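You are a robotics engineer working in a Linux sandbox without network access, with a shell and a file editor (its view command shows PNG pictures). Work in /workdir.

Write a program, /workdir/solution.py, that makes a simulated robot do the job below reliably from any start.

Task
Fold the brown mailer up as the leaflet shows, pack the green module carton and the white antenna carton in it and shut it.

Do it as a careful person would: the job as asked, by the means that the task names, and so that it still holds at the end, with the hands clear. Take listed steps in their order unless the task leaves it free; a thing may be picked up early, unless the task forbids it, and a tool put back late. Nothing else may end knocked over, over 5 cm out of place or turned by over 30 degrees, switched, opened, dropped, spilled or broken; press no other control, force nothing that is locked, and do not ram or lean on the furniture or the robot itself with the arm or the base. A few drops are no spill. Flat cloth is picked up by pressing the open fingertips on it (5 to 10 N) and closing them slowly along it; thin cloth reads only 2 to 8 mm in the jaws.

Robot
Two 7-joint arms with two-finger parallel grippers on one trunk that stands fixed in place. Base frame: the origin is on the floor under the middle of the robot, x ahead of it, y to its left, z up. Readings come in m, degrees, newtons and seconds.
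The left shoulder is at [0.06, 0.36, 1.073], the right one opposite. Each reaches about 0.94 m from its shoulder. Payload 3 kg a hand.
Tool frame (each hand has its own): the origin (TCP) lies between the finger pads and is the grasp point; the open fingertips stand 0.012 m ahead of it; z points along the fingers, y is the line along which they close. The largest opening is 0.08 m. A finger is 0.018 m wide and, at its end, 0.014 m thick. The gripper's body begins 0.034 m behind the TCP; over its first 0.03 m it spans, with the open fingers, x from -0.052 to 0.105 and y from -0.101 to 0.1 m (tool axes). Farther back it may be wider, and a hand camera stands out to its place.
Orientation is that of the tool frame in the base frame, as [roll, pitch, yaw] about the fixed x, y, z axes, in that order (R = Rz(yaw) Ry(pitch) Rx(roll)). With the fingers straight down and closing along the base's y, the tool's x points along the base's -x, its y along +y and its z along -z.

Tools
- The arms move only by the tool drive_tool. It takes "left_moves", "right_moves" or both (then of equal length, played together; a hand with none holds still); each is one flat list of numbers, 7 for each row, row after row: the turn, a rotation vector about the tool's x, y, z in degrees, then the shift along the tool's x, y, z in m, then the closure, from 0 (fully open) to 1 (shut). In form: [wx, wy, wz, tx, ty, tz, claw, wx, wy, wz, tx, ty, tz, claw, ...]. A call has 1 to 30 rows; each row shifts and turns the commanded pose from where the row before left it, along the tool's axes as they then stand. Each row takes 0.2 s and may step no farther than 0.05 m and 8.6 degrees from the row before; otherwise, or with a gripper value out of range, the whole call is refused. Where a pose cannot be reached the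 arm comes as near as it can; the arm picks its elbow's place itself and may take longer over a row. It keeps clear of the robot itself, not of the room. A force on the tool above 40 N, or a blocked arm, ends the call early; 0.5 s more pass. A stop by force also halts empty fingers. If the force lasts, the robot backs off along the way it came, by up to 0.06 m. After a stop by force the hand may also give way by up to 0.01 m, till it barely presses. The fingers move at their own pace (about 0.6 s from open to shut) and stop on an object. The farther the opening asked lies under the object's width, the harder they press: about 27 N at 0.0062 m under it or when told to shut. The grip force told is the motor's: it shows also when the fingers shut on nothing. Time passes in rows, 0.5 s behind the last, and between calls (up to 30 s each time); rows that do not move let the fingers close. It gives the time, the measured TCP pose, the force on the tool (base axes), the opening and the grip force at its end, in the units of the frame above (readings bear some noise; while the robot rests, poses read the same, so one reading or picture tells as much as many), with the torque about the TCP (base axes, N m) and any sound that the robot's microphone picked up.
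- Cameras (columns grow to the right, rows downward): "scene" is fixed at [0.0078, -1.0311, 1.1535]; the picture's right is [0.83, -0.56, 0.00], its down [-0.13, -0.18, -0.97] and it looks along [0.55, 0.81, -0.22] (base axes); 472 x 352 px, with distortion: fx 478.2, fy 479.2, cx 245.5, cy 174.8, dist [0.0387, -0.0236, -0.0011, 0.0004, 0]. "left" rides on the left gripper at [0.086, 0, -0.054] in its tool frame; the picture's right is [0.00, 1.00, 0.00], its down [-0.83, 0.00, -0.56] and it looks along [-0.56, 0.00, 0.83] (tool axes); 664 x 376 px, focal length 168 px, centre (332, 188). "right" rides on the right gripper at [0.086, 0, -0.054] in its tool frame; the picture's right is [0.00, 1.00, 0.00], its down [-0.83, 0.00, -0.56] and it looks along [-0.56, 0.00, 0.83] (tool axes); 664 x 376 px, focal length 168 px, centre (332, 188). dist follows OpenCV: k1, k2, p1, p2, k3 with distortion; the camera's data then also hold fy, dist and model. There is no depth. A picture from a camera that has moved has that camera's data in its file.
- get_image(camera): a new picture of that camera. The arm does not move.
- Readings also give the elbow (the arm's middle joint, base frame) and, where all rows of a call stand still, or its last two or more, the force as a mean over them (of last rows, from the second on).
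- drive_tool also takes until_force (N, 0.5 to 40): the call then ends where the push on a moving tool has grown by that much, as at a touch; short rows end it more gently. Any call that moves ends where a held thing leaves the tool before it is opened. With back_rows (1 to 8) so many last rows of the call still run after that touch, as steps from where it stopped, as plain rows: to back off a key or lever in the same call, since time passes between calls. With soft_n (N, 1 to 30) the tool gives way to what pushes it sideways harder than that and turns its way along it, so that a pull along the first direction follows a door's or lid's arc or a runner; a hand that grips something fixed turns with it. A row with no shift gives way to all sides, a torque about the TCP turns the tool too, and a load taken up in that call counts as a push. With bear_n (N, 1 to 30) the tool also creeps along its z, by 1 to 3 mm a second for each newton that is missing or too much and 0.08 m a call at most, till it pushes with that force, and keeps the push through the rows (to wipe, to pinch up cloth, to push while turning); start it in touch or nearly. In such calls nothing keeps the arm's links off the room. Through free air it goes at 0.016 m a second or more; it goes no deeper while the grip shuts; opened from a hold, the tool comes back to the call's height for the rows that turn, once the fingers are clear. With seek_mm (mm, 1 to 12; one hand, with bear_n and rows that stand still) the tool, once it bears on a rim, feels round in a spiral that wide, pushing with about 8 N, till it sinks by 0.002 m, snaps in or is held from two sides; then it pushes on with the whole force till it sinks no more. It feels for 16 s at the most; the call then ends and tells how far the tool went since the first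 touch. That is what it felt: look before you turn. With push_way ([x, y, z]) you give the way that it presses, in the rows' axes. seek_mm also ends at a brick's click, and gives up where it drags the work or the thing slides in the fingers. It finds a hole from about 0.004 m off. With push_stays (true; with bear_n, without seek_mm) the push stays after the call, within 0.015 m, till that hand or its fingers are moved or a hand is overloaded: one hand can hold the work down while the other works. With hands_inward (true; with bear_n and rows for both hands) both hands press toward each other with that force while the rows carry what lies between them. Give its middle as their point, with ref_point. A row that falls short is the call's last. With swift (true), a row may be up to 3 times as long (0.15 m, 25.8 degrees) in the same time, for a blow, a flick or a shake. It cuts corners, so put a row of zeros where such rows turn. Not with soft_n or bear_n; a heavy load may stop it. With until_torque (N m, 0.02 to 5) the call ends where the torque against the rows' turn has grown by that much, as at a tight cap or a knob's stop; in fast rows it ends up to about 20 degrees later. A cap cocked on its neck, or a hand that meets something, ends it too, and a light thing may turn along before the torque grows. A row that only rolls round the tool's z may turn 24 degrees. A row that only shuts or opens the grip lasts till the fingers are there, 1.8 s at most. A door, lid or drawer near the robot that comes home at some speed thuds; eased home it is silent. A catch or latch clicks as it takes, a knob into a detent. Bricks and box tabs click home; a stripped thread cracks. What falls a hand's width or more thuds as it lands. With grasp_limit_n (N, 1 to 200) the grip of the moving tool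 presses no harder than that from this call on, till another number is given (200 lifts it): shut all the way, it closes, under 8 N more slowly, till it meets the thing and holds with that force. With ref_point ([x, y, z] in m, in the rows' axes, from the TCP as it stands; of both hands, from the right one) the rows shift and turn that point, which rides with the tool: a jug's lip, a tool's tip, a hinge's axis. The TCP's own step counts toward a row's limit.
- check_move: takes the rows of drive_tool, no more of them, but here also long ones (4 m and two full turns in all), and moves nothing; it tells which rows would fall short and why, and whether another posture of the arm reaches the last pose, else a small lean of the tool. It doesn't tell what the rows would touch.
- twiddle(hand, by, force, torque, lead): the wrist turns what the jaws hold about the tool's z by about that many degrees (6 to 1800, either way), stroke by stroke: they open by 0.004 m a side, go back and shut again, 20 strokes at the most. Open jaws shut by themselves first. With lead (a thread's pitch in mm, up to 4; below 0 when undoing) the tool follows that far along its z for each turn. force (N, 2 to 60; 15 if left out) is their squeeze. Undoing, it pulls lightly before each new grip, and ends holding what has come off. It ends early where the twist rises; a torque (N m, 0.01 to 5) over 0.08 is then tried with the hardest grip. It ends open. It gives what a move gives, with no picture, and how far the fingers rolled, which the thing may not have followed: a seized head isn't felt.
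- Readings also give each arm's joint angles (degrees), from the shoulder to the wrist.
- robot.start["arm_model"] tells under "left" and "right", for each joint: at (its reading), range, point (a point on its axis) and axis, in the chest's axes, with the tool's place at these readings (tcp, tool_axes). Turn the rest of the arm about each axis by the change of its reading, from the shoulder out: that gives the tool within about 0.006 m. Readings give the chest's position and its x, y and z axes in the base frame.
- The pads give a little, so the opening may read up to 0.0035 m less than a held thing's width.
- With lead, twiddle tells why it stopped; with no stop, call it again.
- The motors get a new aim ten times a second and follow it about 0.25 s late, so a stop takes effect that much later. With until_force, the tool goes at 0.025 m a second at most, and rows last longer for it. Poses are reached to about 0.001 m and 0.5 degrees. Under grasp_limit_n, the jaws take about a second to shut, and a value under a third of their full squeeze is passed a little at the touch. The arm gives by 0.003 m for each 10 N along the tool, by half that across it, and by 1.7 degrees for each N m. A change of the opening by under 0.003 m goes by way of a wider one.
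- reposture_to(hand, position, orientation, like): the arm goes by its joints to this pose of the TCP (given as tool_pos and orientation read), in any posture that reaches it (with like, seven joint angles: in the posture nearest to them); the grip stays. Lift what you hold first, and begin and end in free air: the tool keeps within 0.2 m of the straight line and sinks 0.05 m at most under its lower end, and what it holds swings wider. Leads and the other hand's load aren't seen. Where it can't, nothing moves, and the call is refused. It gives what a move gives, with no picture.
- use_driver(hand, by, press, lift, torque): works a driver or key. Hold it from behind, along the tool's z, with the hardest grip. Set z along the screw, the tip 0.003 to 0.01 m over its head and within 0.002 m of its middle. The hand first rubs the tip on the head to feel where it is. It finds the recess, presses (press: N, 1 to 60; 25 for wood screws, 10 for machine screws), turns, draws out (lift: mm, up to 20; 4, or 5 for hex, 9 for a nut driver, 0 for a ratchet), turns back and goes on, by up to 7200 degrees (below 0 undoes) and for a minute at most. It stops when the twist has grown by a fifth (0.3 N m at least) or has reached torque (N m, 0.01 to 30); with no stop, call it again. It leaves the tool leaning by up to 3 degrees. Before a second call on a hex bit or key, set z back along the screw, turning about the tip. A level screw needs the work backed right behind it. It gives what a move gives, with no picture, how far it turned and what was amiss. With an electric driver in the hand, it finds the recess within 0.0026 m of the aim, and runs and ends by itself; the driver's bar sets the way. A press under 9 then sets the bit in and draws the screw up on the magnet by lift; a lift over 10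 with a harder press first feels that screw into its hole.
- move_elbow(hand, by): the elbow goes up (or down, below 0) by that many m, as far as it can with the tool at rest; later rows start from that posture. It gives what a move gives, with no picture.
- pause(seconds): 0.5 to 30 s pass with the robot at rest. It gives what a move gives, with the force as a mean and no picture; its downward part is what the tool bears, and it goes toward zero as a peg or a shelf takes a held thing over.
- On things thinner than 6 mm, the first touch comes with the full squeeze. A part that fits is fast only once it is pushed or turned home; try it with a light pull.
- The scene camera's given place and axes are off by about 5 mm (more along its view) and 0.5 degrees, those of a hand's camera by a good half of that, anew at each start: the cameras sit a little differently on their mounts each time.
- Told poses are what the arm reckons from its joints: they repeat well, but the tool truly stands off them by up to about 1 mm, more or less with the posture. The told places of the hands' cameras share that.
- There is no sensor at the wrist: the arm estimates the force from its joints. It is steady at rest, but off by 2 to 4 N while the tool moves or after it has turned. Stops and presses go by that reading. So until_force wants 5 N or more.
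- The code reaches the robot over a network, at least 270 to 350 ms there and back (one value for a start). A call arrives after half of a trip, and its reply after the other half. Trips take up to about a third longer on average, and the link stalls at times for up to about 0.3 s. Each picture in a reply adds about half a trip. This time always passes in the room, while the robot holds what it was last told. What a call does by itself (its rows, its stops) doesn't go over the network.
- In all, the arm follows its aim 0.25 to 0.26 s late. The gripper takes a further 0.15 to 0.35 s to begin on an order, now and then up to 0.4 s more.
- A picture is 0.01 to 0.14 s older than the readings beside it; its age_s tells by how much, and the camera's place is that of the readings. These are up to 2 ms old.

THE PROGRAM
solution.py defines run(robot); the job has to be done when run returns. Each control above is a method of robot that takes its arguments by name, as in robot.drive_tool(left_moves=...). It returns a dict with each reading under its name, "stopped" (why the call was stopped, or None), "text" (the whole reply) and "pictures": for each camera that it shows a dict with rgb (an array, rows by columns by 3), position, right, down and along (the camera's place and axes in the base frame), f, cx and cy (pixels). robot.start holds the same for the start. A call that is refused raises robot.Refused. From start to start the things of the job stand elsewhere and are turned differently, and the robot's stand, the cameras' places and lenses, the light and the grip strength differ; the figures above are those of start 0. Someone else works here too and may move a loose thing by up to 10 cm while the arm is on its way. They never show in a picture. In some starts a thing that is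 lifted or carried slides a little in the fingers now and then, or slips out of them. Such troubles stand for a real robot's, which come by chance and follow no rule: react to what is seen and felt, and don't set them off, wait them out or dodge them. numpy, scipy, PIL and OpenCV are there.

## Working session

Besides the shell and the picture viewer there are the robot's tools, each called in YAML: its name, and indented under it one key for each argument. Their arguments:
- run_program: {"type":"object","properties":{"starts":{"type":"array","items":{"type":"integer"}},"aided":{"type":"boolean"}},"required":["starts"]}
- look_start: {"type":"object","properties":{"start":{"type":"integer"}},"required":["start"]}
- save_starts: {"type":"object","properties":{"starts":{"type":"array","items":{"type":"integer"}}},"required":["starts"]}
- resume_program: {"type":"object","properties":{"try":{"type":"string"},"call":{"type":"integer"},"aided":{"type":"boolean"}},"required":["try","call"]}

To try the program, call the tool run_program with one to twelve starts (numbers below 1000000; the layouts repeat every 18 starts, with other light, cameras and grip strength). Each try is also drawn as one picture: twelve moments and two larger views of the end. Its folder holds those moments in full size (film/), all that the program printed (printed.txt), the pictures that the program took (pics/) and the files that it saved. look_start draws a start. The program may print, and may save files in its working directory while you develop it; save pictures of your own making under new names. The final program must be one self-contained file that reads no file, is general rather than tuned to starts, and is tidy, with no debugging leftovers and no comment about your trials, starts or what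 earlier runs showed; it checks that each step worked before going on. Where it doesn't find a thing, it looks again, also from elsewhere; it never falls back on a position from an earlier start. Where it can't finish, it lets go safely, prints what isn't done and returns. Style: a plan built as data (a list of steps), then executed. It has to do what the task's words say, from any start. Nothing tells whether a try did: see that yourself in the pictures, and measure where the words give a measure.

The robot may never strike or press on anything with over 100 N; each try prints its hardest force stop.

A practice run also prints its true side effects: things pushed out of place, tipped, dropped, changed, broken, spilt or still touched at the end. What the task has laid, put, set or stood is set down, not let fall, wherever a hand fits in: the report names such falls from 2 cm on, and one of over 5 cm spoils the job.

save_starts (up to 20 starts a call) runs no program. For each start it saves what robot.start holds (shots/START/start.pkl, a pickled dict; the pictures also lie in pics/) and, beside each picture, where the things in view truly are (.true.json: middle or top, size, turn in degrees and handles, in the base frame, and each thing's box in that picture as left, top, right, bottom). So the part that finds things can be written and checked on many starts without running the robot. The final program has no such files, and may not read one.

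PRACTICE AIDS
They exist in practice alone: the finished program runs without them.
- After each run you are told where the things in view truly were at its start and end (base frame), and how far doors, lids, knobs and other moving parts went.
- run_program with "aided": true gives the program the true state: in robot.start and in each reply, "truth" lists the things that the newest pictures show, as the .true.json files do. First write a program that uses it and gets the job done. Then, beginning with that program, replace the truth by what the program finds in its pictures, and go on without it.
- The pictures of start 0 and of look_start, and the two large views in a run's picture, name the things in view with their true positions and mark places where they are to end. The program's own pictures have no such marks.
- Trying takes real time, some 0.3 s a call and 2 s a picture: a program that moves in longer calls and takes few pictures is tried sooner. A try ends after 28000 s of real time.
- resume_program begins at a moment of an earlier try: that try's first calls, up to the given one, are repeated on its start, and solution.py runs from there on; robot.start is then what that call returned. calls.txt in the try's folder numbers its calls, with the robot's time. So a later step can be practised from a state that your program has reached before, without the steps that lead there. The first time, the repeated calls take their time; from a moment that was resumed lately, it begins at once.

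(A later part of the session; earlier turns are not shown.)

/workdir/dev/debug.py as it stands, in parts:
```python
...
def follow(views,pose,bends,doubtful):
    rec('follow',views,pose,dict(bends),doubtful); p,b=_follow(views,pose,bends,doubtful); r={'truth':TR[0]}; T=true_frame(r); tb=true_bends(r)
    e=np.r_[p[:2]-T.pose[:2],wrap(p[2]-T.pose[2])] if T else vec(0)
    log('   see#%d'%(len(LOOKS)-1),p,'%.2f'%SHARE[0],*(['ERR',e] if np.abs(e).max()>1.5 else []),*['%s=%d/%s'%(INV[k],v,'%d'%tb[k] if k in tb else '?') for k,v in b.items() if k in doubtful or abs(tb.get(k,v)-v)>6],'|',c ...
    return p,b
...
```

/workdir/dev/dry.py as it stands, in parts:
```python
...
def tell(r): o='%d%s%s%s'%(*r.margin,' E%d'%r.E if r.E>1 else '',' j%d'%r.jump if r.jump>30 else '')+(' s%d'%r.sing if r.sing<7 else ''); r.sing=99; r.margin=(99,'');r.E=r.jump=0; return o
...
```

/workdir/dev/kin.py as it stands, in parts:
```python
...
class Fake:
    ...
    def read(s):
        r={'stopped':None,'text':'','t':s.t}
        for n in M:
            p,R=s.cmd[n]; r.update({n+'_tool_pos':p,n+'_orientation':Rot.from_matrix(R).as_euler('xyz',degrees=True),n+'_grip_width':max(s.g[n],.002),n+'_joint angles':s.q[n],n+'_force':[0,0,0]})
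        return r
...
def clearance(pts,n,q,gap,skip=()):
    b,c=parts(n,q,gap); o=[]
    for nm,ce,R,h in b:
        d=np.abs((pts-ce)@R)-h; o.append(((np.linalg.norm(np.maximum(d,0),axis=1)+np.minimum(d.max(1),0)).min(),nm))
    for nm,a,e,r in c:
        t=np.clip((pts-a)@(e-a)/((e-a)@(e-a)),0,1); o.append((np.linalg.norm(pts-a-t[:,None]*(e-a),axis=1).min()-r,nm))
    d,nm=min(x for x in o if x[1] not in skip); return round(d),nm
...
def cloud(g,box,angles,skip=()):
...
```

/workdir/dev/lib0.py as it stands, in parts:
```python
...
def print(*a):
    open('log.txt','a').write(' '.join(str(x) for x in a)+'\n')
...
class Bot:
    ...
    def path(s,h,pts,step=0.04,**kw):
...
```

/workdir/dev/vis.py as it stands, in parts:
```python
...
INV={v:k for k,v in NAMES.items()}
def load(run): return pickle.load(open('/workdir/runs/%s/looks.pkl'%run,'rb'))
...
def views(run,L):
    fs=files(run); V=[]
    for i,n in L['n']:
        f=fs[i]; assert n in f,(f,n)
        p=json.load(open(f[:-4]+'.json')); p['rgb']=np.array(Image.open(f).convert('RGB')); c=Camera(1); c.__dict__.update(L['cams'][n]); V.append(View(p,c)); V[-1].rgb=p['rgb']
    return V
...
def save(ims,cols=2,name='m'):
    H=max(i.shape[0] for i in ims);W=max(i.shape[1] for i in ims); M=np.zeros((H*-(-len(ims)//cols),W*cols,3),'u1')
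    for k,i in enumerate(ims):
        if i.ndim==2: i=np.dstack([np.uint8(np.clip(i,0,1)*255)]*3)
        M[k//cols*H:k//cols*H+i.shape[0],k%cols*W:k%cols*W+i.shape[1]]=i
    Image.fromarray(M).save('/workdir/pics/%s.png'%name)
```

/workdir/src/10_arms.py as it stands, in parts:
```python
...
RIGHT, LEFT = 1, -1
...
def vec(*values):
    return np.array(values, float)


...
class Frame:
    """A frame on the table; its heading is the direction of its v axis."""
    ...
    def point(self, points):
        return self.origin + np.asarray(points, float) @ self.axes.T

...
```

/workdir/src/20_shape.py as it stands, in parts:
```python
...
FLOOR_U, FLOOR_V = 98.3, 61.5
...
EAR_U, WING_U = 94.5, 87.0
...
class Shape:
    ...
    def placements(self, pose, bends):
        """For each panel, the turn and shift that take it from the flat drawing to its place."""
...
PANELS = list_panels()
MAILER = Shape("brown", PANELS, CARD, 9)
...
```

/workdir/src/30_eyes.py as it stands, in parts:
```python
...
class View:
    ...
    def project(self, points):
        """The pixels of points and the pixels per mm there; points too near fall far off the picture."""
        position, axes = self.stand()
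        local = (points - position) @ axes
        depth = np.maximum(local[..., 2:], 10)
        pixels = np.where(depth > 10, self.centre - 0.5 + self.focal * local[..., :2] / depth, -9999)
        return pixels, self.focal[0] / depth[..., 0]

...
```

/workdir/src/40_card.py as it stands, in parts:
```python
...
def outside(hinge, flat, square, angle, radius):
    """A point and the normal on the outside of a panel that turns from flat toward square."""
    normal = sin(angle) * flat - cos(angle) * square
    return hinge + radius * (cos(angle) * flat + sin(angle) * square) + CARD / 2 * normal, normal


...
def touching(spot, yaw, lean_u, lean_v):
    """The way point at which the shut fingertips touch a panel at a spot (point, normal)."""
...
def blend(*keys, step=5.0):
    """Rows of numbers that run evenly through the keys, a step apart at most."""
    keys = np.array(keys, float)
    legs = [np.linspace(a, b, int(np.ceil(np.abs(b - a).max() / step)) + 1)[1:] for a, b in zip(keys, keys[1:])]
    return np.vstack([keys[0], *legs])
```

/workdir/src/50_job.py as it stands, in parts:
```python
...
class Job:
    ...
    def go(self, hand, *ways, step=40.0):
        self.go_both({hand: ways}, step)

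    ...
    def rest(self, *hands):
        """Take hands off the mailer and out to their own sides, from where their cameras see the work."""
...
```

run_program:
  starts: [23,33,25,32]
  aided: true

```text
start 23: the program ran to its end; ended at 1007 s after 458 calls; force stops 1, the hardest at 40 N; side effects: none; picture: runs/067_start23/film.png
truly, at the start (base frame, m): brown mailer middle [0.501, -0.032, 0.741], turned -55.0 degrees; green module carton middle [0.547, 0.277, 0.749], turned 129.0 degrees; brown mailer inside top [0.504, -0.029, 0.743], turned -55.0 degrees; white antenna carton middle [0.629, -0.326, 0.749], turned -32.0 degrees; brown mailer left lid wing middle [0.588, 0.166, 0.741], turned to 0.0 degrees (shut 90.0, open 0.0); brown mailer left back ear middle [0.504, 0.121, 0.741], turned to 0.0 degrees (shut 90.0, open 0.0); brown mailer left wall top middle [0.405, 0.103, 0.741], turned to 0.0 degrees (shut 90.0, open 0.0); brown mailer lid middle [0.651, 0.075, 0.741], turned to -0.0 degrees (shut 90.0, open 0.0); brown mailer left outer wall middle [0.425, 0.074, 0.741], turned to 0.0 degrees (shut 90.0, open 0.0); brown mailer left inner wall middle [0.385, 0.131, 0.741], turned to 0.0 degrees (shut 90.0, open 0.0); brown mailer back wall middle [0.577, 0.022, 0.741], turned to -0.0 degrees (shut 90.0, open 0.0); brown mailer tuck flap middle [0.722, 0.126, 0.741], turned to -0.0 degrees (shut 90.0, open 0.0); brown mailer right front ear middle [0.497, -0.184, 0.741], turned to -0.0 degrees (shut 90.0, open 0.0); brown mailer right inner wall middle [0.616, -0.194, 0.741], turned to 0.0 degrees (shut 90.0, open 0.0); blue test plug middle [0.609, 0.405, 0.746], turned 90.0 degrees; brown mailer right wall top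 middle [0.596, -0.166, 0.741], turned to 0.0 degrees (shut 90.0, open 0.0)
truly, at the end (base frame, m): blue test plug middle [0.609, 0.405, 0.746], turned 90.0 degrees; blue test plug middle [0.609, 0.445, 0.746], turned 90.0 degrees; brown mailer right wall top middle [0.483, -0.117, 0.805], turned to 87.7 degrees (shut 90.0, open 0.0); brown mailer right outer wall middle [0.483, -0.121, 0.773], turned to 89.6 degrees (shut 90.0, open 0.0); brown mailer right inner wall middle [0.483, -0.114, 0.774], turned to 91.6 degrees (shut 90.0, open 0.0); grey test plug middle [0.609, 0.505, 0.746], turned 90.0 degrees; brown mailer left wall top middle [0.475, 0.073, 0.805], turned to 88.7 degrees (shut 90.0, open 0.0); blue test lead middle [0.73, 0.425, 0.743]; brown mailer left outer wall middle [0.475, 0.076, 0.773], turned to 89.6 degrees (shut 90.0, open 0.0); brown mailer left inner wall middle [0.475, 0.069, 0.774], turned to 90.7 degrees (shut 90.0, open 0.0); grey test lead middle [0.73, 0.485, 0.743]; red test plug middle [0.609, -0.55, 0.746], turned 90.0 degrees; brown mailer lid middle [0.479, -0.022, 0.802], turned to 91.0 degrees (shut 90.0, open 0.0); black test plug middle [0.609, 0.565, 0.746], turned 90.0 degrees; brown mailer back wall middle [0.54, -0.02, 0.773], turned to 91.2 degrees (shut 90.0, open 0.0); red test plug middle [0.609, -0.59, 0.746], turned 90.0 degrees
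truly, parts that move: brown mailer left lid wing turns from 90 (shut) to 0 (open) degrees: 0 at the start, -1.5 to 172 on the way, 97.2 at the end; brown mailer left back ear turns from 90 (shut) to 0 (open) degrees: 0 at the start, -42 to 172 on the way, 89.5 at the end; brown mailer left wall top turns from 90 (shut) to 0 (open) degrees: 0 at the start, -0.6 to 98.9 on the way, 88.7 at the end; brown mailer lid turns from 90 (shut) to 0 (open) degrees: -0 at the start, -1.4 to 91 on the way, 91 at the end; brown mailer left outer wall turns from 90 (shut) to 0 (open) degrees: 0 at the start, -2.9 to 90.6 on the way, 89.6 at the end; brown mailer left inner wall turns from 90 (shut) to 0 (open) degrees: 0 at the start, 0 to 108.9 on the way, 90.7 at the end; brown mailer back wall turns from 90 (shut) to 0 (open) degrees: -0 at the start, -0 to 151.4 on the way, 91.2 at the end; brown mailer tuck flap turns from 90 (shut) to 0 (open) degrees: -0 at the start, -0.5 to 115.7 on the way, 88.6 at the end
Trouble in 'fold the front wall': stopped in row 11 (right hand): the force on the tool passed its limit at 40 N (the readings are from after the stop); the commanded pose is now the measured one
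The mailer is folded, packed and shut.

start 33: the program ran to its end; ended at 1152 s after 533 calls; force stops 0; side effects: none; picture: runs/067_start33/film.png
truly, at the start (base frame, m): brown mailer middle [0.538, 0.004, 0.741], turned -70.0 degrees; green module carton middle [0.604, 0.268, 0.749], turned 74.0 degrees; brown mailer inside top [0.542, 0.006, 0.743], turned -70.0 degrees; white antenna carton middle [0.815, -0.248, 0.749], turned -87.0 degrees; brown mailer left lid wing middle [0.674, 0.173, 0.741], turned to 0.0 degrees (shut 90.0, open 0.0); brown mailer left back ear middle [0.582, 0.151, 0.741], turned to 0.0 degrees (shut 90.0, open 0.0); brown mailer left inner wall middle [0.469, 0.191, 0.741], turned to 0.0 degrees (shut 90.0, open 0.0); brown mailer left wall top middle [0.481, 0.159, 0.741], turned to 0.0 degrees (shut 90.0, open 0.0); brown mailer left outer wall middle [0.493, 0.126, 0.741], turned to 0.0 degrees (shut 90.0, open 0.0); brown mailer lid middle [0.711, 0.069, 0.741], turned to 0.0 degrees (shut 90.0, open 0.0); brown mailer back wall middle [0.626, 0.037, 0.741], turned to -0.0 degrees (shut 90.0, open 0.0); brown mailer tuck flap middle [0.793, 0.099, 0.741], turned to -0.0 degrees (shut 90.0, open 0.0); blue test plug middle [0.709, 0.455, 0.746], turned 90.0 degrees; brown mailer left front ear middle [0.41, 0.087, 0.741], turned to -0.0 degrees (shut 90.0, open 0.0); blue test plug middle [0.709, 0.495, 0.746], turned 90.0 degrees; grey test plug middle [0.709, 0.515, 0.746], turned 90.0 degrees
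truly, at the end (base frame, m): brown mailer left wall top middle [0.482, 0.097, 0.805], turned to 87.4 degrees (shut 90.0, open 0.0); brown mailer right wall top middle [0.475, -0.093, 0.805], turned to 87.5 degrees (shut 90.0, open 0.0); brown mailer left outer wall middle [0.482, 0.1, 0.773], turned to 89.6 degrees (shut 90.0, open 0.0); brown mailer left inner wall middle [0.482, 0.093, 0.774], turned to 92.0 degrees (shut 90.0, open 0.0); brown mailer right outer wall middle [0.474, -0.097, 0.773], turned to 89.6 degrees (shut 90.0, open 0.0); brown mailer right inner wall middle [0.475, -0.089, 0.774], turned to 91.9 degrees (shut 90.0, open 0.0); blue test plug middle [0.709, 0.455, 0.746], turned 90.0 degrees; blue test plug middle [0.709, 0.495, 0.746], turned 90.0 degrees; red test plug middle [0.709, -0.5, 0.746], turned 90.0 degrees; grey test plug middle [0.709, 0.515, 0.746], turned 90.0 degrees; red test plug middle [0.709, -0.54, 0.746], turned 90.0 degrees; brown mailer lid middle [0.479, 0.002, 0.803], turned to 90.4 degrees (shut 90.0, open 0.0); brown mailer back wall middle [0.539, 0.0, 0.773], turned to 91.2 degrees (shut 90.0, open 0.0); grey test plug middle [0.709, 0.555, 0.746], turned 90.0 degrees; yellow test plug middle [0.709, -0.56, 0.746], turned 90.0 degrees; brown mailer front wall middle [0.416, 0.004, 0.773], turned to 89.1 degrees (shut 90.0, open 0.0)
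truly, parts that move: brown mailer left lid wing turns from 90 (shut) to 0 (open) degrees: 0 at the start, -1.5 to 170.7 on the way, 97.6 at the end; brown mailer left back ear turns from 90 (shut) to 0 (open) degrees: 0 at the start, -41.3 to 171.7 on the way, 89.9 at the end; brown mailer left inner wall turns from 90 (shut) to 0 (open) degrees: 0 at the start, 0 to 109.3 on the way, 92 at the end; brown mailer left wall top turns from 90 (shut) to 0 (open) degrees: 0 at the start, -0.5 to 99 on the way, 87.4 at the end; brown mailer left outer wall turns from 90 (shut) to 0 (open) degrees: 0 at the start, -2.3 to 90.6 on the way, 89.6 at the end; brown mailer lid turns from 90 (shut) to 0 (open) degrees: 0 at the start, -1.6 to 90.4 on the way, 90.4 at the end; brown mailer back wall turns from 90 (shut) to 0 (open) degrees: -0 at the start, -0.5 to 151.2 on the way, 91.2 at the end; brown mailer tuck flap turns from 90 (shut) to 0 (open) degrees: -0 at the start, -1.1 to 115.2 on the way, 89.2 at the end
Trouble in 'fold the right wing': the panel stands at 71 degrees
Trouble in 'fold the right wing': the panel stands at 71 degrees
Trouble in 'fold the right wing': the panel stands at 71 degrees
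The mailer is folded, packed and shut.

start 25: the program ran to its end; ended at 866 s after 387 calls; force stops 4, the hardest at 47 N; side effects: none; picture: runs/067_start25/film.png
truly, at the start (base frame, m): brown mailer middle [0.639, -0.016, 0.741], turned 59.0 degrees; green module carton middle [0.729, 0.291, 0.749], turned 126.0 degrees; brown mailer inside top [0.635, -0.014, 0.743], turned 59.0 degrees; white antenna carton middle [0.777, -0.305, 0.749], turned -127.0 degrees; brown mailer left front ear middle [0.655, -0.168, 0.741], turned to -0.0 degrees (shut 90.0, open 0.0); brown mailer right lid wing middle [0.535, 0.174, 0.741], turned to 0.0 degrees (shut 90.0, open 0.0); brown mailer left inner wall middle [0.537, -0.187, 0.741], turned to 0.0 degrees (shut 90.0, open 0.0); brown mailer left wall top middle [0.555, -0.158, 0.741], turned to 0.0 degrees (shut 90.0, open 0.0); brown mailer left outer wall middle [0.573, -0.128, 0.741], turned to 0.0 degrees (shut 90.0, open 0.0); brown mailer right back ear middle [0.622, 0.136, 0.741], turned to 0.0 degrees (shut 90.0, open 0.0); brown mailer front wall middle [0.718, -0.063, 0.741], turned to 0.0 degrees (shut 90.0, open 0.0); brown mailer lid middle [0.48, 0.078, 0.741], turned to 0.0 degrees (shut 90.0, open 0.0); brown mailer tuck flap middle [0.404, 0.123, 0.741], turned to -0.0 degrees (shut 90.0, open 0.0); brown mailer right wall top middle [0.722, 0.126, 0.741], turned to 0.0 degrees (shut 90.0, open 0.0); brown mailer right inner wall middle [0.74, 0.156, 0.741], turned to 0.0 degrees (shut 90.0, open 0.0); brown mailer right outer wall middle [0.705, 0.096, 0.741], turned to 0.0 degrees (shut 90.0, open 0.0)
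truly, at the end (base frame, m): brown mailer middle [0.474, -0.025, 0.741], turned -88.0 degrees; green module carton middle [0.729, 0.291, 0.749], turned 126.0 degrees; white antenna carton middle [0.777, -0.305, 0.749], turned -127.0 degrees; brown mailer right lid wing middle [0.557, -0.119, 0.866], turned to 64.1 degrees (shut 90.0, open 0.0); brown mailer right wall top middle [0.479, -0.163, 0.794], turned to 28.4 degrees (shut 90.0, open 0.0); brown mailer right inner wall middle [0.478, -0.138, 0.815], turned to 66.0 degrees (shut 90.0, open 0.0); brown mailer left lid wing middle [0.569, 0.089, 0.86], turned to 0.4 degrees (shut 90.0, open 0.0); brown mailer right outer wall middle [0.478, -0.143, 0.766], turned to 51.6 degrees (shut 90.0, open 0.0); brown mailer right back ear middle [0.522, -0.116, 0.778], turned to 93.7 degrees (shut 90.0, open 0.0); brown mailer left inner wall middle [0.467, 0.174, 0.742], turned to 0.3 degrees (shut 90.0, open 0.0); blue test plug middle [0.709, 0.405, 0.746], turned 90.0 degrees; brown mailer left wall top middle [0.468, 0.14, 0.742], turned to -0.2 degrees (shut 90.0, open 0.0); brown mailer right front ear middle [0.443, -0.118, 0.772], turned to 97.3 degrees (shut 90.0, open 0.0); brown mailer left back ear middle [0.515, 0.069, 0.778], turned to 96.1 degrees (shut 90.0, open 0.0); brown mailer left outer wall middle [0.469, 0.105, 0.742], turned to 0.4 degrees (shut 90.0, open 0.0); brown mailer tuck flap middle [0.601, -0.02, 0.942], turned to 0.0 degrees (shut 90.0, open 0.0)
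truly, parts that move: brown mailer left front ear turns from 90 (shut) to 0 (open) degrees: -0 at the start, -49.8 to 172 on the way, 96.8 at the end; brown mailer right lid wing turns from 90 (shut) to 0 (open) degrees: 0 at the start, 0 to 124.3 on the way, 64.1 at the end; brown mailer left inner wall turns from 90 (shut) to 0 (open) degrees: 0 at the start, 0 to 3.9 on the way, 0.3 at the end; brown mailer left wall top turns from 90 (shut) to 0 (open) degrees: 0 at the start, -0.6 to 3.6 on the way, -0.2 at the end; brown mailer left outer wall turns from 90 (shut) to 0 (open) degrees: 0 at the start, -1.8 to 4.9 on the way, 0.4 at the end; brown mailer right back ear turns from 90 (shut) to 0 (open) degrees: 0 at the start, -42.1 to 172 on the way, 93.7 at the end; brown mailer front wall turns from 90 (shut) to 0 (open) degrees: 0 at the start, -3.7 to 153.7 on the way, 89.1 at the end; brown mailer lid turns from 90 (shut) to 0 (open) degrees: 0 at the start, -6.4 to 4.6 on the way, -1.3 at the end
Trouble in 'lock the right side wall': stopped in row 5 (right hand): the force on the tool passed its limit at 47 N (the readings are from after the stop); the commanded pose is now the measured one
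Trouble in 'lock the right side wall': the panel stands at 20 degrees
Trouble in 'lock the right side wall': stopped in row 5 (right hand): the force on the tool passed its limit at 44 N (the readings are from after the stop); the commanded pose is now the measured one
Trouble in 'lock the right side wall': stopped in row 3 (right hand): the force on the tool passed its limit at 40 N (the readings are from after the stop); the commanded pose is now the measured one
Trouble in 'lock the right side wall': stopped in row 7 (right hand): the force on the tool passed its limit at 44 N (the readings are from after the stop); the commanded pose is now the measured one
Not done: lock the right side wall; lock the left side wall; pack the green module carton; pack the white antenna carton; fold the tuck flap; fold the right wing; fold the left wing; shut the lid; press the lid home; end

start 32: the program ran to its end; ended at 929 s after 431 calls; force stops 5, the hardest at 40 N; side effects: none; picture: runs/067_start32/film.png
truly, at the start (base frame, m): brown mailer middle [0.566, 0.126, 0.741], turned 57.0 degrees; green module carton middle [0.509, 0.427, 0.749], turned 52.0 degrees; brown mailer inside top [0.563, 0.129, 0.743], turned 57.0 degrees; white antenna carton middle [0.394, -0.137, 0.749], turned -97.0 degrees; brown mailer left inner wall middle [0.459, -0.041, 0.741], turned to 0.0 degrees (shut 90.0, open 0.0); brown mailer right lid wing middle [0.47, 0.32, 0.741], turned to 0.0 degrees (shut 90.0, open 0.0); brown mailer left wall top middle [0.477, -0.012, 0.741], turned to 0.0 degrees (shut 90.0, open 0.0); brown mailer left outer wall middle [0.496, 0.017, 0.741], turned to 0.0 degrees (shut 90.0, open 0.0); brown mailer tuck flap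 middle [0.337, 0.274, 0.741], turned to -0.0 degrees (shut 90.0, open 0.0); brown mailer lid middle [0.411, 0.226, 0.741], turned to 0.0 degrees (shut 90.0, open 0.0); brown mailer left back ear middle [0.423, 0.073, 0.741], turned to 0.0 degrees (shut 90.0, open 0.0); brown mailer right back ear middle [0.555, 0.279, 0.741], turned to 0.0 degrees (shut 90.0, open 0.0); brown mailer left front ear middle [0.577, -0.026, 0.741], turned to -0.0 degrees (shut 90.0, open 0.0); brown mailer back wall middle [0.488, 0.177, 0.741], turned to -0.0 degrees (shut 90.0, open 0.0); brown mailer left lid wing middle [0.351, 0.134, 0.741], turned to 0.0 degrees (shut 90.0, open 0.0); brown mailer right outer wall middle [0.637, 0.236, 0.741], turned to 0.0 degrees (shut 90.0, open 0.0)
truly, at the end (base frame, m): brown mailer middle [0.425, -0.018, 0.741], turned -88.0 degrees; green module carton middle [0.509, 0.427, 0.749], turned 52.0 degrees; brown mailer inside top [0.429, -0.018, 0.743], turned -88.0 degrees; white antenna carton middle [0.52, -0.327, 0.749], turned 180.0 degrees; brown mailer right lid wing middle [0.499, -0.126, 0.865], turned to -0.9 degrees (shut 90.0, open 0.0); brown mailer left lid wing middle [0.49, 0.095, 0.865], turned to 0.4 degrees (shut 90.0, open 0.0); red test lead middle [0.681, -0.42, 0.743]; brown mailer left inner wall middle [0.417, 0.181, 0.743], turned to 0.3 degrees (shut 90.0, open 0.0); brown mailer right wall top middle [0.428, -0.113, 0.804], turned to 90.8 degrees (shut 90.0, open 0.0); brown mailer right outer wall middle [0.429, -0.117, 0.773], turned to 89.6 degrees (shut 90.0, open 0.0); brown mailer left wall top middle [0.418, 0.147, 0.742], turned to 0.0 degrees (shut 90.0, open 0.0); brown mailer right inner wall middle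 [0.428, -0.109, 0.773], turned to 88.6 degrees (shut 90.0, open 0.0); yellow test lead middle [0.681, -0.48, 0.743]; brown mailer left back ear middle [0.457, 0.075, 0.773], turned to 95.8 degrees (shut 90.0, open 0.0); brown mailer tuck flap middle [0.501, -0.015, 0.952], turned to 0.0 degrees (shut 90.0, open 0.0); brown mailer left outer wall middle [0.42, 0.112, 0.742], turned to 0.7 degrees (shut 90.0, open 0.0)
truly, parts that move: brown mailer left inner wall turns from 90 (shut) to 0 (open) degrees: 0 at the start, 0 to 2.8 on the way, 0.3 at the end; brown mailer right lid wing turns from 90 (shut) to 0 (open) degrees: 0 at the start, -1.5 to 5.7 on the way, -0.9 at the end; brown mailer left wall top turns from 90 (shut) to 0 (open) degrees: 0 at the start, -0.6 to 2.9 on the way, 0 at the end; brown mailer left outer wall turns from 90 (shut) to 0 (open) degrees: 0 at the start, -2.9 to 2.1 on the way, 0.7 at the end; brown mailer tuck flap turns from 90 (shut) to 0 (open) degrees: -0 at the start, -0 to -0 on the way, 0 at the end; brown mailer lid turns from 90 (shut) to 0 (open) degrees: 0 at the start, -0.4 to 4.5 on the way, -0.1 at the end; brown mailer left back ear turns from 90 (shut) to 0 (open) degrees: 0 at the start, -43.4 to 171.9 on the way, 95.8 at the end; brown mailer right back ear turns from 90 (shut) to 0 (open) degrees: 0 at the start, -43.4 to 171.7 on the way, 89.8 at the end
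Trouble in 'lock the right side wall': stopped in row 13 (right hand): the force on the tool passed its limit at 40 N (the readings are from after the stop); the commanded pose is now the measured one
Trouble in 'lock the right side wall': stopped in row 13 (right hand): the force on the tool passed its limit at 40 N (the readings are from after the stop); the commanded pose is now the measured one
Trouble in 'lock the right side wall': stopped in row 13 (right hand): the force on the tool passed its limit at 40 N (the readings are from after the stop); the commanded pose is now the measured one
Trouble in 'lock the right side wall': stopped in row 13 (right hand): the force on the tool passed its limit at 40 N (the readings are from after the stop); the commanded pose is now the measured one
Trouble in 'lock the right side wall': stopped in row 13 (right hand): the force on the tool passed its limit at 40 N (the readings are from after the stop); the commanded pose is now the measured one
Not done: lock the right side wall; lock the left side wall; pack the green module carton; pack the white antenna carton; fold the tuck flap; fold the right wing; fold the left wing; shut the lid; press the lid home; end
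```

```bash
cd /workdir && python3 dev/s.py; for s in 25 32; do awk '/^STEP/{n=$2} n==14' runs/067_start$s/log.txt | cut -c1-170 | sed -n '8,34p'; echo; done
```

```text
== 067_start23 last 23 1007.3 07:33 
 [S7] stop@286.3 
  FAIL stopped in row 11 (right hand): the force on the tool passed its limit at 40 N
 [S16] #27 g1 0.76 e1 among#30 True [S17] among#34 True [S19] #37 rlw=108/96 [S21] #41 l=95/85
== 067_start25 last 14 814.3 07:33 
 [S8] #14 rlw=0/54 [S9] #15 rbe=66/97 [S14] stop@516.5 
  FAIL stopped in row 5 (right hand): the force on the tool passed its limit at 47 N
 #22 0.40 rlw=0/50 rwt=38/26 [S14] #24 rfe=112/92 rbe=58/92 
  FAIL the panel stands at 20 degrees')
 [S14] stop@728.6 
  FAIL stopped in row 5 (right hand): the force on the tool passed its limit at 44 N
 #27 rlw=0/61 row=35/51 riw=21/60 [S14] #28 rfe=116/97 stop@785.7 
  FAIL stopped in row 3 (right hand): the force on the tool passed its limit at 40 N
 [S14] stop@844.7 
  FAIL stopped in row 7 (right hand): the force on the tool passed its limit at 44 N
 #31 riw=21/66
== 067_start32 last 14 832.4 07:33 
 [S0] #0 g7 0.71 e1 [S1] #2 g3 0.52 e83 [S3] #9 g3 0.53 e83 [S10] #17 lbe=67/96 [S13] #20 g3 0.53 e84 [S14] #22 lfe=56/97 stop@552.1 
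  FAIL stopped in row 13 (right hand): the force on the tool passed its limit at 40 N
 #23 rwt=77/89 riw=49/90 [S14] stop@632.2 
  FAIL stopped in row 13 (right hand): the force on the tool passed its limit at 40 N
 #25 riw=49/87 [S14] #26 rwt=83/91 stop@730.7 
  FAIL stopped in row 13 (right hand): the force on the tool passed its limit at 40 N
 [S14] stop@810.2 
  FAIL stopped in row 13 (right hand): the force on the tool passed its limit at 40 N
 [S14] stop@907.4 
  FAIL stopped in row 13 (right hand): the force on the tool passed its limit at 40 N

== 067_start33 last 23 1152.3 07:33 
 [S8] #13 0.45 bw=84/71 [S16] among#28 True [S17] #30 w1 0.39 e435 among#34 True [S19] #37 rlw=70/96 
  FAIL the panel stands at 71 degrees')
 [S19] 
  FAIL the panel stands at 71 degrees')
 [S19] #42 l=-8/0 
  FAIL the panel stands at 71 degrees')
 [S19] #46 rlw=112/103 [S20] #48 l=-9/-1 llw=110/97 [S22] #52 l=103/90
486.3 L -50 -61 40 -90 -30 0 0 err [0.4 0.2 4.9] w2.6 | 
488.3 R 247 0 110 90 24 0 0 | 
490.1 R 247 0 8 90 24 0 0 | 
494.0 L -50 -31 93 -83 -31 23 0 err [ 1.3 -0.6  0.1] w2.6 | box=(478,-17,768,2,25) bw=81
496.1 R 227 0 8 90 24 0 0 err [ 2.   0.4 -0.1] | box=(478,-15,768,2,24)
499.2 L -50 -59 51 -89 -30 3 0 w2.6 | box=(472,-16,745,3,3) riw=4 row=6 rwt=4
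501.5 L -50 -61 40 -90 -30 0 0 err [ 0.8 -0.6  4.5] w2.6 | box=(471,-16,742,3,0)
508.1 R 113 0 115 0 12 0 0 | bw=76 rlw=80 row=85
510.8 R 78 0 96 0 0 0 0 | bw=70 riw=14 rlw=61 row=91 rwt=34
514.7 R 81 0 62 0 0 0 50 err [1.  0.7 3.7] w48.8 | bw=74 rbe=118 rfe=116 riw=45 rwt=51
516.5 R 89 0 25 0 0 0 24 err [-10.5   2.2  40.2   0.7   1.9  -0.7] w44.6 | rbe=112 rfe=101 riw=47 stopped in row 5 (right hand): the force on the tool passed its limit at
FAIL Trouble('stopped in row 5 (right hand): the force on the tool passed its limit at 47 N (the readings are from after the stop); the commanded pose is now the measured
   snap 61 
519.9 R 79 2 65 1 2 -1 24 err [2.9 0.5 0.5] w27.1 | rbe=110 rfe=117 riw=61 rwt=40
521.5 R 79 2 65 1 2 -1 30 err [2.4 0.8 0.7] | rfe=114 riw=50 rwt=47
523.0 R 80 2 110 1 2 -1 30 err [ 1.  -0.4 -2.1] | rbe=97 rfe=97 riw=33 rlw=56 row=58 rwt=37
527.6 R 286 76 170 88 20 -1 80 | riw=24 row=40
529.6 L -49 -62 44 -90 -30 0 46 | 
531.3 L -72 -62 83 -90 -30 0 46 | rlw=51
534.4 L -313 101 170 -92 -20 1 80 | rwt=26
   see#22 [474.2 -16.2   2.9] 0.40 ERR [2.5 0.5 0.2] rfe=110/97 rbe=63/97 rlw=0/50 row=38/39 rwt=38/26 | 
STEP 14 lock the right side wall 540.0
542.1 L -210 -61 110 -90 -30 0 30 | 
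544.0 L -50 -69 85 -90 -30 0 60 | 
   see#23 [472.  -17.6   2.7] 0.56 rfe=111/97 rbe=58/97 rlw=0/50 lfe=106/97 lbe=105/96 | 
548.1 L -50 -69 45 -90 -30 0 60 | 
549.6 L -50 -61 45 -90 -30 0 30 | 

510.5 L -50 -61 40 -90 -30 0 0 err [-0.4 -0.6  5.3] w2.9 | 
512.2 R 247 0 110 90 24 0 0 | 
514.0 R 247 0 8 90 24 0 0 err [-0.4  0.   1.2] | 
517.0 L -50 -31 93 -83 -31 23 0 w2.9 | box=(430,-16,767,2,25) bw=81
518.9 R 227 0 8 90 24 0 0 err [1.8 0.5 0.1] | box=(430,-14,768,2,24)
521.9 L -50 -59 51 -89 -30 3 0 err [-1.3  0.1  0.1] w2.9 | box=(425,-14,744,2,3) riw=3 row=6 rwt=4
524.2 L -50 -61 40 -90 -30 0 0 err [-0.6  0.6  5.3] w2.9 | box=(426,-15,742,2,0)
530.6 R 113 0 116 0 12 0 0 | riw=5 row=85 rwt=6
533.2 R 78 0 96 0 0 0 0 | riw=14 row=91 rwt=35
537.1 R 81 0 62 0 0 0 50 | bw=86 rbe=98 riw=18 rwt=80
540.5 R 89 0 25 0 0 0 24 err [-1.7 -0.   1.5] w23.0 | rbe=91 rfe=92 riw=61 rwt=99
542.0 R 89 0 25 0 0 0 25 w25.6 | rfe=90 row=89
545.2 R 95 0 33 0 0 0 3 err [-0.  -0.4 -2.3] w9.0 | low=1 riw=111 rwt=70
547.5 R 95 0 33 0 0 0 8 err [ 0.4 -0.4 -4.5] w9.0 | 
548.8 R 95 0 27 0 0 0 8 w9.0 | 
552.1 R 95 0 11 0 0 0 8 err [-0.   1.3  8.8] w9.6 | riw=90 rwt=90 heard: click, click stopped in row 13 (right hand): the force on the tool passed its limit at 40 N (the 
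FAIL Trouble('stopped in row 13 (right hand): the force on the tool passed its limit at 40 N (the readings are from after the stop); the commanded pose is now the measure
   snap 62 
554.6 R 95 1 20 0 0 0 8 w9.3 | 
556.0 R 95 1 20 0 0 0 30 | 
557.5 R 95 1 65 0 0 0 30 | 
562.1 R 288 127 170 88 20 -1 80 | 
564.1 L -50 -61 45 -90 -30 -1 46 | 
566.5 L -72 -62 84 -90 -30 -1 46 | 
569.6 L -312 145 170 -92 -20 1 80 | 
   see#23 [424.2 -17.3   1.9] 0.77 row=95/89 rwt=77/89 riw=49/90 lbe=72/96 | 
STEP 14 lock the right side wall 572.8
```

```bash
cd /workdir && for s in 25 33 32; do awk '/^STEP/{n=$2} n==8' runs/067_start$s/log.txt | cut -c1-170 | head -9; echo; done; awk '/^STEP/{n=$2} n==6||n==7' runs/067_start25/log.txt | cut -c1-170|grep -E "see|bw=|be="; for r in runs/06[67]_*; do echo $r $(awk '/^STEP/{n=$2} n<8' $r/log.txt | grep -oE "\b(bw|rbe|lbe)=-?[0-9]+( |$)" | awk -F= '{a[$1]=$2} END{for(k in a) printf "%s=%s ",k,a[k]}') '| S10' $(awk '/^STEP/{n=$2} n<10' $r/log.txt | grep -oE "\b(bw|lbe)=-?[0-9]+( |$)" | awk -F= '{a[$1]=$2} END{for(k in a) printf "%s=%s ",k,a[k]}'); done; cat dev/clear.py
```

```text
STEP 8 fold the right back ear 314.2
316.6 R 121 116 36 108 40 12 0 | 
323.5 R 118 14 31 14 16 -3 0 err [2.5 2.3 3.8] | box=(466,-17,750,1,5) bw=94 low=5 rbe=74 rlw=15 row=-6
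329.2 R 49 54 30 0 -4 -10 0 err [-0.1 -1.7  0.1] | box=(472,-15,760,2,6) bw=66 fw=107 l=-1 liw=4 low=-1 lwt=3 rbe=172 rlw=54 row=-2
334.6 R 131 13 30 0 0 -3 0 | box=(472,-16,742,2,0) fw=92 lbe=-19 liw=1 lwt=0 rbe=97 row=1
336.1 R 201 -7 90 0 0 -3 0 | 
340.2 R 284 87 170 89 20 0 80 | bw=70
342.4 reposture 1 [-0.1 -0.1  0.5  0.1 -0.1  0.1] [3, 6, -1, 136, 31, 42, -112]
   see#14 [472.9 -15.7   2.2] 0.53 rbe=61/? rlw=0/54 | 

STEP 8 fold the right back ear 314.0
316.2 R 121 116 36 108 40 12 0 | 
323.1 R 118 14 31 14 16 -3 0 | rbe=79 rlw=-2
328.8 R 49 54 30 0 -4 -10 0 | bw=69 l=0 low=-2 rbe=172
334.1 R 131 13 30 0 0 -3 0 | bw=71 rbe=96
335.5 R 201 -7 90 0 0 -3 0 | 
339.5 R 300 91 170 91 20 0 80 | 
341.6 reposture 1 [-0.1  0.1  0.3  0.1 -0.1  0.1] [2, 6, 0, 136, 31, 42, -112]
   see#13 [477.    3.2  -1.5] 0.45 bw=84/71 rbe=98/? | 

STEP 8 fold the right back ear 344.5
346.9 R 121 116 36 108 40 12 0 | 
353.8 R 118 14 31 14 16 -3 0 | bw=88 rbe=81 rlw=-2
359.4 R 49 54 30 0 -4 -10 0 | bw=69 l=0 low=-3 rbe=171
364.7 R 131 13 30 0 0 -3 0 | bw=76 low=-1 rbe=96
366.1 R 201 -7 90 0 0 -3 0 err [-0.1 -1.6  0.6] | 
370.2 R 288 127 170 89 20 -1 80 | 
372.7 reposture 1 [-0.4 -0.4 -0.4 -0.2  0.  -0. ] [2, 6, 0, 136, 31, 42, -112]
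   see#15 [426.  -16.1   1.6] 0.65 rbe=99/? | 

217.2 R 108 114 137 -90 57 21 0 | box=(465,-17,759,1,7) bw=68 l=2 liw=2 low=2 lwt=2 rlw=6
224.1 R 65 2 106 -90 33 32 0 | box=(465,-18,742,1,0) bw=122 l=5 low=0 lwt=-1 rlw=2
227.6 R 30 38 52 -90 20 32 0 | bw=124 l=2
231.5 R 30 13 28 -90 20 28 0 err [0.1 6.3 8. ] | bw=144 lbe=-14 rbe=-14
251.5 R 102 51 141 -90 48 28 0 | bw=98 lbe=-21 rbe=-21
258.4 R 190 127 132 -90 58 20 0 | bw=91
   see#12 [465.1 -17.1   0.5] 0.64 bw=91/90 | 
   see#13 [467.7 -17.4   1. ] 0.68 fw=90/91 | 
runs/066_start20 rbe=-23 bw=91 lbe=-23 | S10 bw=76 lbe=-23
runs/066_start23 rbe=-21 bw=88 lbe=-21 | S10 bw=75 lbe=-21
runs/066_start24 rbe=-19 bw=90 lbe=-19 | S10 bw=74 lbe=-19
runs/066_start33 rbe=-22 bw=91 lbe=-22 | S10 bw=75 lbe=-22
runs/067_start23 rbe=-21 bw=88 lbe=-21 | S10 bw=75 lbe=-21
runs/067_start25 rbe=-21 bw=91 lbe=-21 | S10 bw=74 lbe=-19
runs/067_start32 rbe=-22 bw=91 lbe=-22 | S10 bw=76 lbe=-22
runs/067_start33 rbe=-21 bw=90 lbe=-21 | S10 bw=75 lbe=-21
# offline clearance of hands (not fingers) to panels, per step: clear.py [steps...] x= lim= lid=
import sys; sys.path.insert(0,'/workdir/dev')
from dry import *
def short(n): return n if isinstance(n,str) else 'RL'[n[1]<0]+n[0].replace(' ','')
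def show(steps,x=465,lim=12,lid=0,box=None,extra={},skip=('finger','finger2')):
    r=Fake(); r.say=False; j=Job(r); j.work=j.box=Frame(*box) if box else Frame(x,0,0); j.rest(LEFT,RIGHT); j.cartons={c:g['spot_carton'](0,c) for c in CARTONS}
    _d=r.drive_tool; cur=[0]; best={}
    def d(**k):
        r.hook=None
        if cur[0] in steps:
            C=cloud(g,j.box,{**j.bends,'lid':j.bends['lid']+lid,**extra})
            def hook(s):
                for h in ('left','right'):
                    if h+'_moves' not in k: continue
                    w=((s.cmd[h][0]*1000+12*s.cmd[h][1][:,2]-j.box.origin)@j.box.axes).round().astype(int)
                    if j.holds.get(1 if h=='right' else -1)=='front wall' and s.g[h]<.01 and w[2]>46: continue
                    for n,p in C.items():
                        c=clearance(p,h,s.q[h],s.g[h]*1000,skip); key=h[0],short(n),c[1][:4]
                        if c[0]<lim: best[key]=min(best.get(key,(99,)),(c[0],tuple(w.tolist())))
            r.hook=hook
        return _d(**k)
    r.drive_tool=d
    for i,s in enumerate(PLAN):
        if s.action in (Job.survey,Job.clear_room,Job.square_up) or i>max(steps): continue
        cur[0]=i; best.clear(); s.action(j,*s.arguments)
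        if i in steps: print(i,*['%s.%s-%s %d@%d,%d,%d;'%(k[0],k[2],k[1],v[0],*v[1]) for k,v in best.items()])
        if s.action==Job.fold_back_ear: j.bends['back']=72
        if s.action==Job.fold_front_ear: j.bends['front']=74
if __name__=='__main__':
    o=dict(a.split('=') for a in sys.argv[1:] if '=' in a)
    show([int(a) for a in sys.argv[1:] if '=' not in a] or range(30),**{k:eval(v) for k,v in o.items()})
```

```bash
cd /workdir && sed -i "s/g\['spot_carton'\](0,c) for/g['spot_carton'](0,c).pose for/" dev/clear.py && cat dev/kin.py
```

```text
# offline arm model: FK/IK, fake robot, clearance to panels
import pickle,glob,numpy as np
from scipy.spatial.transform import Rotation as Rot
np.set_printoptions(precision=1,suppress=True,linewidth=200)
M=pickle.load(open('/workdir/shots/0/start.pkl','rb'))['arm_model']
def fk(n,q):
    m=M[n]; R=np.eye(3); t=np.array([0,0,1.073]); P=[];A=[]
    for p,a,d in zip(np.array(m['point']),np.array(m['axis']),np.radians(np.array(q)-m['at'])):
        P.append(R@p+t);A.append(R@a); r=Rot.from_rotvec(a*d).as_matrix(); t=t+R@(p-r@p); R=R@r
    return R@m['tcp']+t,R@np.array(m['tool_axes']).T,np.array(P),np.array(A)
def ik(n,q,p,R,it=12):
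    q=np.array(q,float); lo,hi=np.array(M[n]['range']).T
    for i in range(it):
        x,X,P,A=fk(n,q); e=np.r_[p-x,Rot.from_matrix(R@X.T).as_rotvec()*.3]
        J=np.vstack([np.cross(A,x-P).T,A.T*.3]); Ji=J.T@np.linalg.inv(J@J.T+1e-4*np.eye(6))
        z=np.zeros(7); z[2]=-np.radians(q[2])*.3
        d=Ji@e+(np.eye(7)-Ji@J)@z*(i<it-3)
        q=np.clip(q+np.clip(np.degrees(d),-8,8),lo,hi)
    return q,np.linalg.norm(e)*1000
class Fake:
    Refused=RuntimeError
    def __init__(s,q=None):
        s.q=q or {n:np.array([3,8,0,136,31,41,-112.]) for n in M}; s.cmd={n:fk(n,s.q[n])[:2] for n in M}; s.g={n:.08 for n in M}; s.t=0; s.hook=None; s.say=True
    def read(s):
        r={'stopped':None,'text':'','t':s.t}
        for n in M:
            p,R=s.cmd[n]; r.update({n+'_tool_pos':p,n+'_orientation':Rot.from_matrix(R).as_euler('xyz',degrees=True),n+'_grip_width':max(s.g[n],.002),n+'_joint angles':s.q[n],n+'_force':[0,0,0]})
        return r
    def pause(s,seconds): s.t+=seconds+.4; return s.read()
    def reposture_to(s,hand,position,orientation,like):
        s.cmd[hand]=np.array(position),Rot.from_euler('xyz',orientation,degrees=True).as_matrix(); s.q[hand]=ik(hand,like,*s.cmd[hand],60)[0]
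        if s.say: print('  reposture',hand)
        return s.read()
    def drive_tool(s,**k):
        rows={n:np.reshape(k[n+'_moves'],(-1,7)) for n in M if n+'_moves' in k}; Q={n:[] for n in rows}; E=0; out=[]
        for i in range(len(next(iter(rows.values())))):
            for n,r in rows.items():
                p,R=s.cmd[n]; s.cmd[n]=p+R@r[i,3:6],R@Rot.from_rotvec(r[i,:3],degrees=True).as_matrix(); s.g[n]=.08*(1-r[i,6])
                s.q[n],e=ik(n,s.q[n],*s.cmd[n]); Q[n].append(s.q[n]); E=max(E,e)
            s.t+=.2
            if s.hook: out.append(s.hook(s))
        s.t+=.9
        for n in rows:
            q=np.array(Q[n]); lo,hi=np.array(M[n]['range']).T; m=np.minimum(q-lo,hi-q).min(0)
            s.margin=min(getattr(s,'margin',(99,)),(round(m.min()),n[0]+'J%d'%(m.argmin()+1))); s.sing=min(getattr(s,'sing',99),np.abs(q[:,5]).min()); s.E=max(getattr(s,'E',0),E); s.jump=max(getattr(s,'jump',0),np.abs(np.diff(q,axis=0)).max() if len(q)>1 else 0)
            if s.say: print('%5.1f'%s.t,n[0],np.round(s.q[n]).astype(int),'margin J%d %d'%(m.argmin()+1,m.min()),'ERR %.0f'%E if E>1 else '',min(out) if out else '')
        return s.read()
def parts(n,q,gap):
    """solid parts: boxes (name,centre,R,half) and capsules (name,a,b,r), mm"""
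    x,X,P,A=fk(n,q); tip=x*1000+12*X[:,2]; P=P*1000; B=lambda nm,c,h:(nm,tip+X@c,X,np.array(h,float)); T=lambda *c:tip+X@c
    boxes=[B('finger',(0,k*(gap/2+7),-9),(9,7,9)) for k in(1,-1)]+[B('finger2',(0,k*(gap/2+16),-35),(10,14,12)) for k in(1,-1)]+[B('body',(0,0,-58),(21,100,12)),B('body2',(0,0,-90),(31,102,22))]
    caps=[('cam',T(90,0,-72),T(50,0,-100),13),('j7',T(0,0,-125),T(0,0,-220),48),('j6',P[5]-A[5]*20,P[5]+A[5]*20,58),('fore',P[3],P[4],55)]
    return boxes,caps
def clearance(pts,n,q,gap,skip=()):
    b,c=parts(n,q,gap); o=[]
    for nm,ce,R,h in b:
        d=np.abs((pts-ce)@R)-h; o.append(((np.linalg.norm(np.maximum(d,0),axis=1)+np.minimum(d.max(1),0)).min(),nm))
    for nm,a,e,r in c:
        t=np.clip((pts-a)@(e-a)/((e-a)@(e-a)),0,1); o.append((np.linalg.norm(pts-a-t[:,None]*(e-a),axis=1).min()-r,nm))
    d,nm=min(x for x in o if x[1] not in skip); return round(d),nm
def lib():
    g={}; exec(''.join(open(f).read() for f in sorted(glob.glob('/workdir/src/*.py'))),g)
    g.update(log=lambda *a:0,snap=lambda *a:0,F=lambda *a:0); g['Job'].locate=lambda s,*a,**k:0
    return g
def cloud(g,box,angles,skip=()):
    import cv2
    out={}; pl=dict(zip(g['PANELS'],g['MAILER'].placements(box.pose,angles)))
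    for n,(_,_,_,o) in g['PANELS'].items():
        if n in skip: continue
        o=np.array(o,float); e=np.vstack([np.linspace(a,b,int(np.linalg.norm(b-a)/4)+2) for a,b in zip(o,np.roll(o,-1,0))])
        G=[(u,v) for u in np.arange(o[:,0].min(),o[:,0].max(),7) for v in np.arange(o[:,1].min(),o[:,1].max(),7) if cv2.pointPolygonTest(o.astype('f4'),(u,v),False)>0]
        p=np.vstack([e]+([G] if G else [])); R,t=pl[n]; out[n]=p@R[:,:2].T+t
    return out
def watch(r,g,box,angles,hands=('right',),skip=(),parts_skip=()):
    C=cloud(g,box,angles,skip)
    r.hook=lambda s:min((*clearance(p,h,s.q[h],s.g[h]*1000,parts_skip),str(n)) for n,p in C.items() for h in hands)
```

```bash
cd /workdir && cat > dev/ear.py <<'E'
import sys; sys.path.insert(0,'/workdir/dev')
from dry import *
def pushing(angle, radius, z, *stance): return touching(outside(vec(EAR_U, FLOOR_V, z), vec(1, 0, 0), vec(0, -1, 0), angle, radius), *stance)
def test(keys,x=465,every=2):
    r=Fake(); r.say=False; j=Job(r); j.box=Frame(x,0,0); j.rest(LEFT,RIGHT)
    B={'front':91,('front ear',1):-22}
    C={b:np.vstack([cloud(g,j.box,{**B,'back':b})[n] for n in (('wing',1),'lid','tuck')]) for b in (88,98,108)}
    Fr=np.vstack([cloud(g,j.box,B)[n] for n in ('front',('front ear',1))]); T=j.box.point([(u,v,3) for u in range(60,340,8) for v in range(-150,250,8)])
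    K=blend(*keys,step=8); j.go(1,pushing(*K[0])); r.margin=(99,''); r.sing=99
    for i,k in enumerate(K):
        j.go(1,pushing(*k)); c=lambda p,sk=():'%3d%-5s'%clearance(p,'right',r.q['right'],0,sk)
        if every and i%every==0 and k[0]<125: print('%4d y%3d (%3d,%3d)'%(k[0],*k[3:]),*[c(p)[:8] for p in C.values()],'F',c(Fr),'T',c(T,('finger','finger2')),'J6 %d'%r.q['right'][5])
    print(x,tell(r))
if __name__=='__main__':
  for a in sys.argv[1:]: test(eval(a)); test(eval(a),420,0)
E
python3 dev/ear.py "[(-48, 58, 36, 108, 40, 12), (0, 48, 36, 84, 42, -4), (40, 48, 35, 62, 34, -4), (68, 50, 32, 38, 27, -2),(88, 52, 30, 0, 10, -4), (104, 50, 30, 0, -2, -5), (140, 45, 30, 0, -4, -10)]"
```

```text
 -48 y108 ( 40, 12)  21body2  26body2  31body2 F 108body  T  14cam   J6 49
 -32 y100 ( 40,  6)  22body2  24body2  26body2 F  93body  T  15cam   J6 45
 -16 y 92 ( 41,  1)  23body2  23body2  23body2 F  77body  T  15cam   J6 41
   0 y 84 ( 42, -4)  25body2  23body2  19body2 F  60body  T  13cam   J6 38
  16 y 75 ( 38, -4)  24body2  19body2  14body2 F  49body  T  20cam   J6 34
  32 y 66 ( 35, -4)  23body2  15body2   7body2 F  36body  T  27cam   J6 31
  47 y 56 ( 32, -3)  23body2  11body2  -1body2 F  31body  T  35body  J6 27
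  61 y 44 ( 28, -2)  21j7      7j7     -7body2 F  34body  T  31body  J6 24
  72 y 30 ( 23, -2)  15j7     -4j7    -14j7    F  36body  T  33body  J6 19
  80 y 15 ( 16, -3)  13j7    -12j7    -33j7    F  29cam   T  43body  J6 13
  88 y  0 ( 10, -4)  17j7    -10j7    -37j7    F  24cam   T  53body  J6 9
 104 y  0 ( -2, -5)  21j7     -8j7    -38j7    F  27cam   T  70body  J6 13
 118 y  0 ( -2, -7)  23j7     -5j7    -46j7    F  25cam   T  69body  J6 12
465 33rJ4
420 27rJ4 s6
```

```bash
cd /workdir && cat > dev/ov.py <<'E'
# overlay: ov.py RUN LOOK  (green truth, red fit)
exec(open('/workdir/dev/vis.py').read())
def draw(im,v,pose,b,col,k):
    for (R,t),(_,_,_,o) in zip(MAILER.placements(pose,b),PANELS.values()):
        p=v.project(np.array(o,float)@R[:,:2].T+t)[0]
        if p.min()>-999: cv2.polylines(im,[np.int32((p+.5)*k*8)],True,col,1,cv2.LINE_AA,3)
ims=[]
for a in sys.argv[1:]:
    run,n=a.split(':'); L=load(run)[int(n)]; V=views(run,L); p,b=follow(V,*L['a']); print({INV[k]:round(x) for k,x in b.items() if x not in(0,90)})
    for v in V:
        k=3 if v.focal[0]<300 else 2; im=cv2.resize(v.rgb,None,fx=k,fy=k,interpolation=cv2.INTER_CUBIC); draw(im,v,p,b,(255,0,0),k)
        c=(v.project(Frame(*p).point((0,20,90)))[0]*k).astype(int); im=np.pad(im,((230,230),(230,230),(0,0))); ims.append(im[c[1]+10:c[1]+450,c[0]+10:c[0]+450])
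save(ims,3)
E
python3 dev/ov.py 067_start33:37 067_start32:22
```

```text
{'l': -7, 'tf': 56, 'rlw': 71}
{'fw': 76, 'bw': 89, 'rfe': 108, 'rbe': 101, 'lfe': 57, 'lbe': 71}
```

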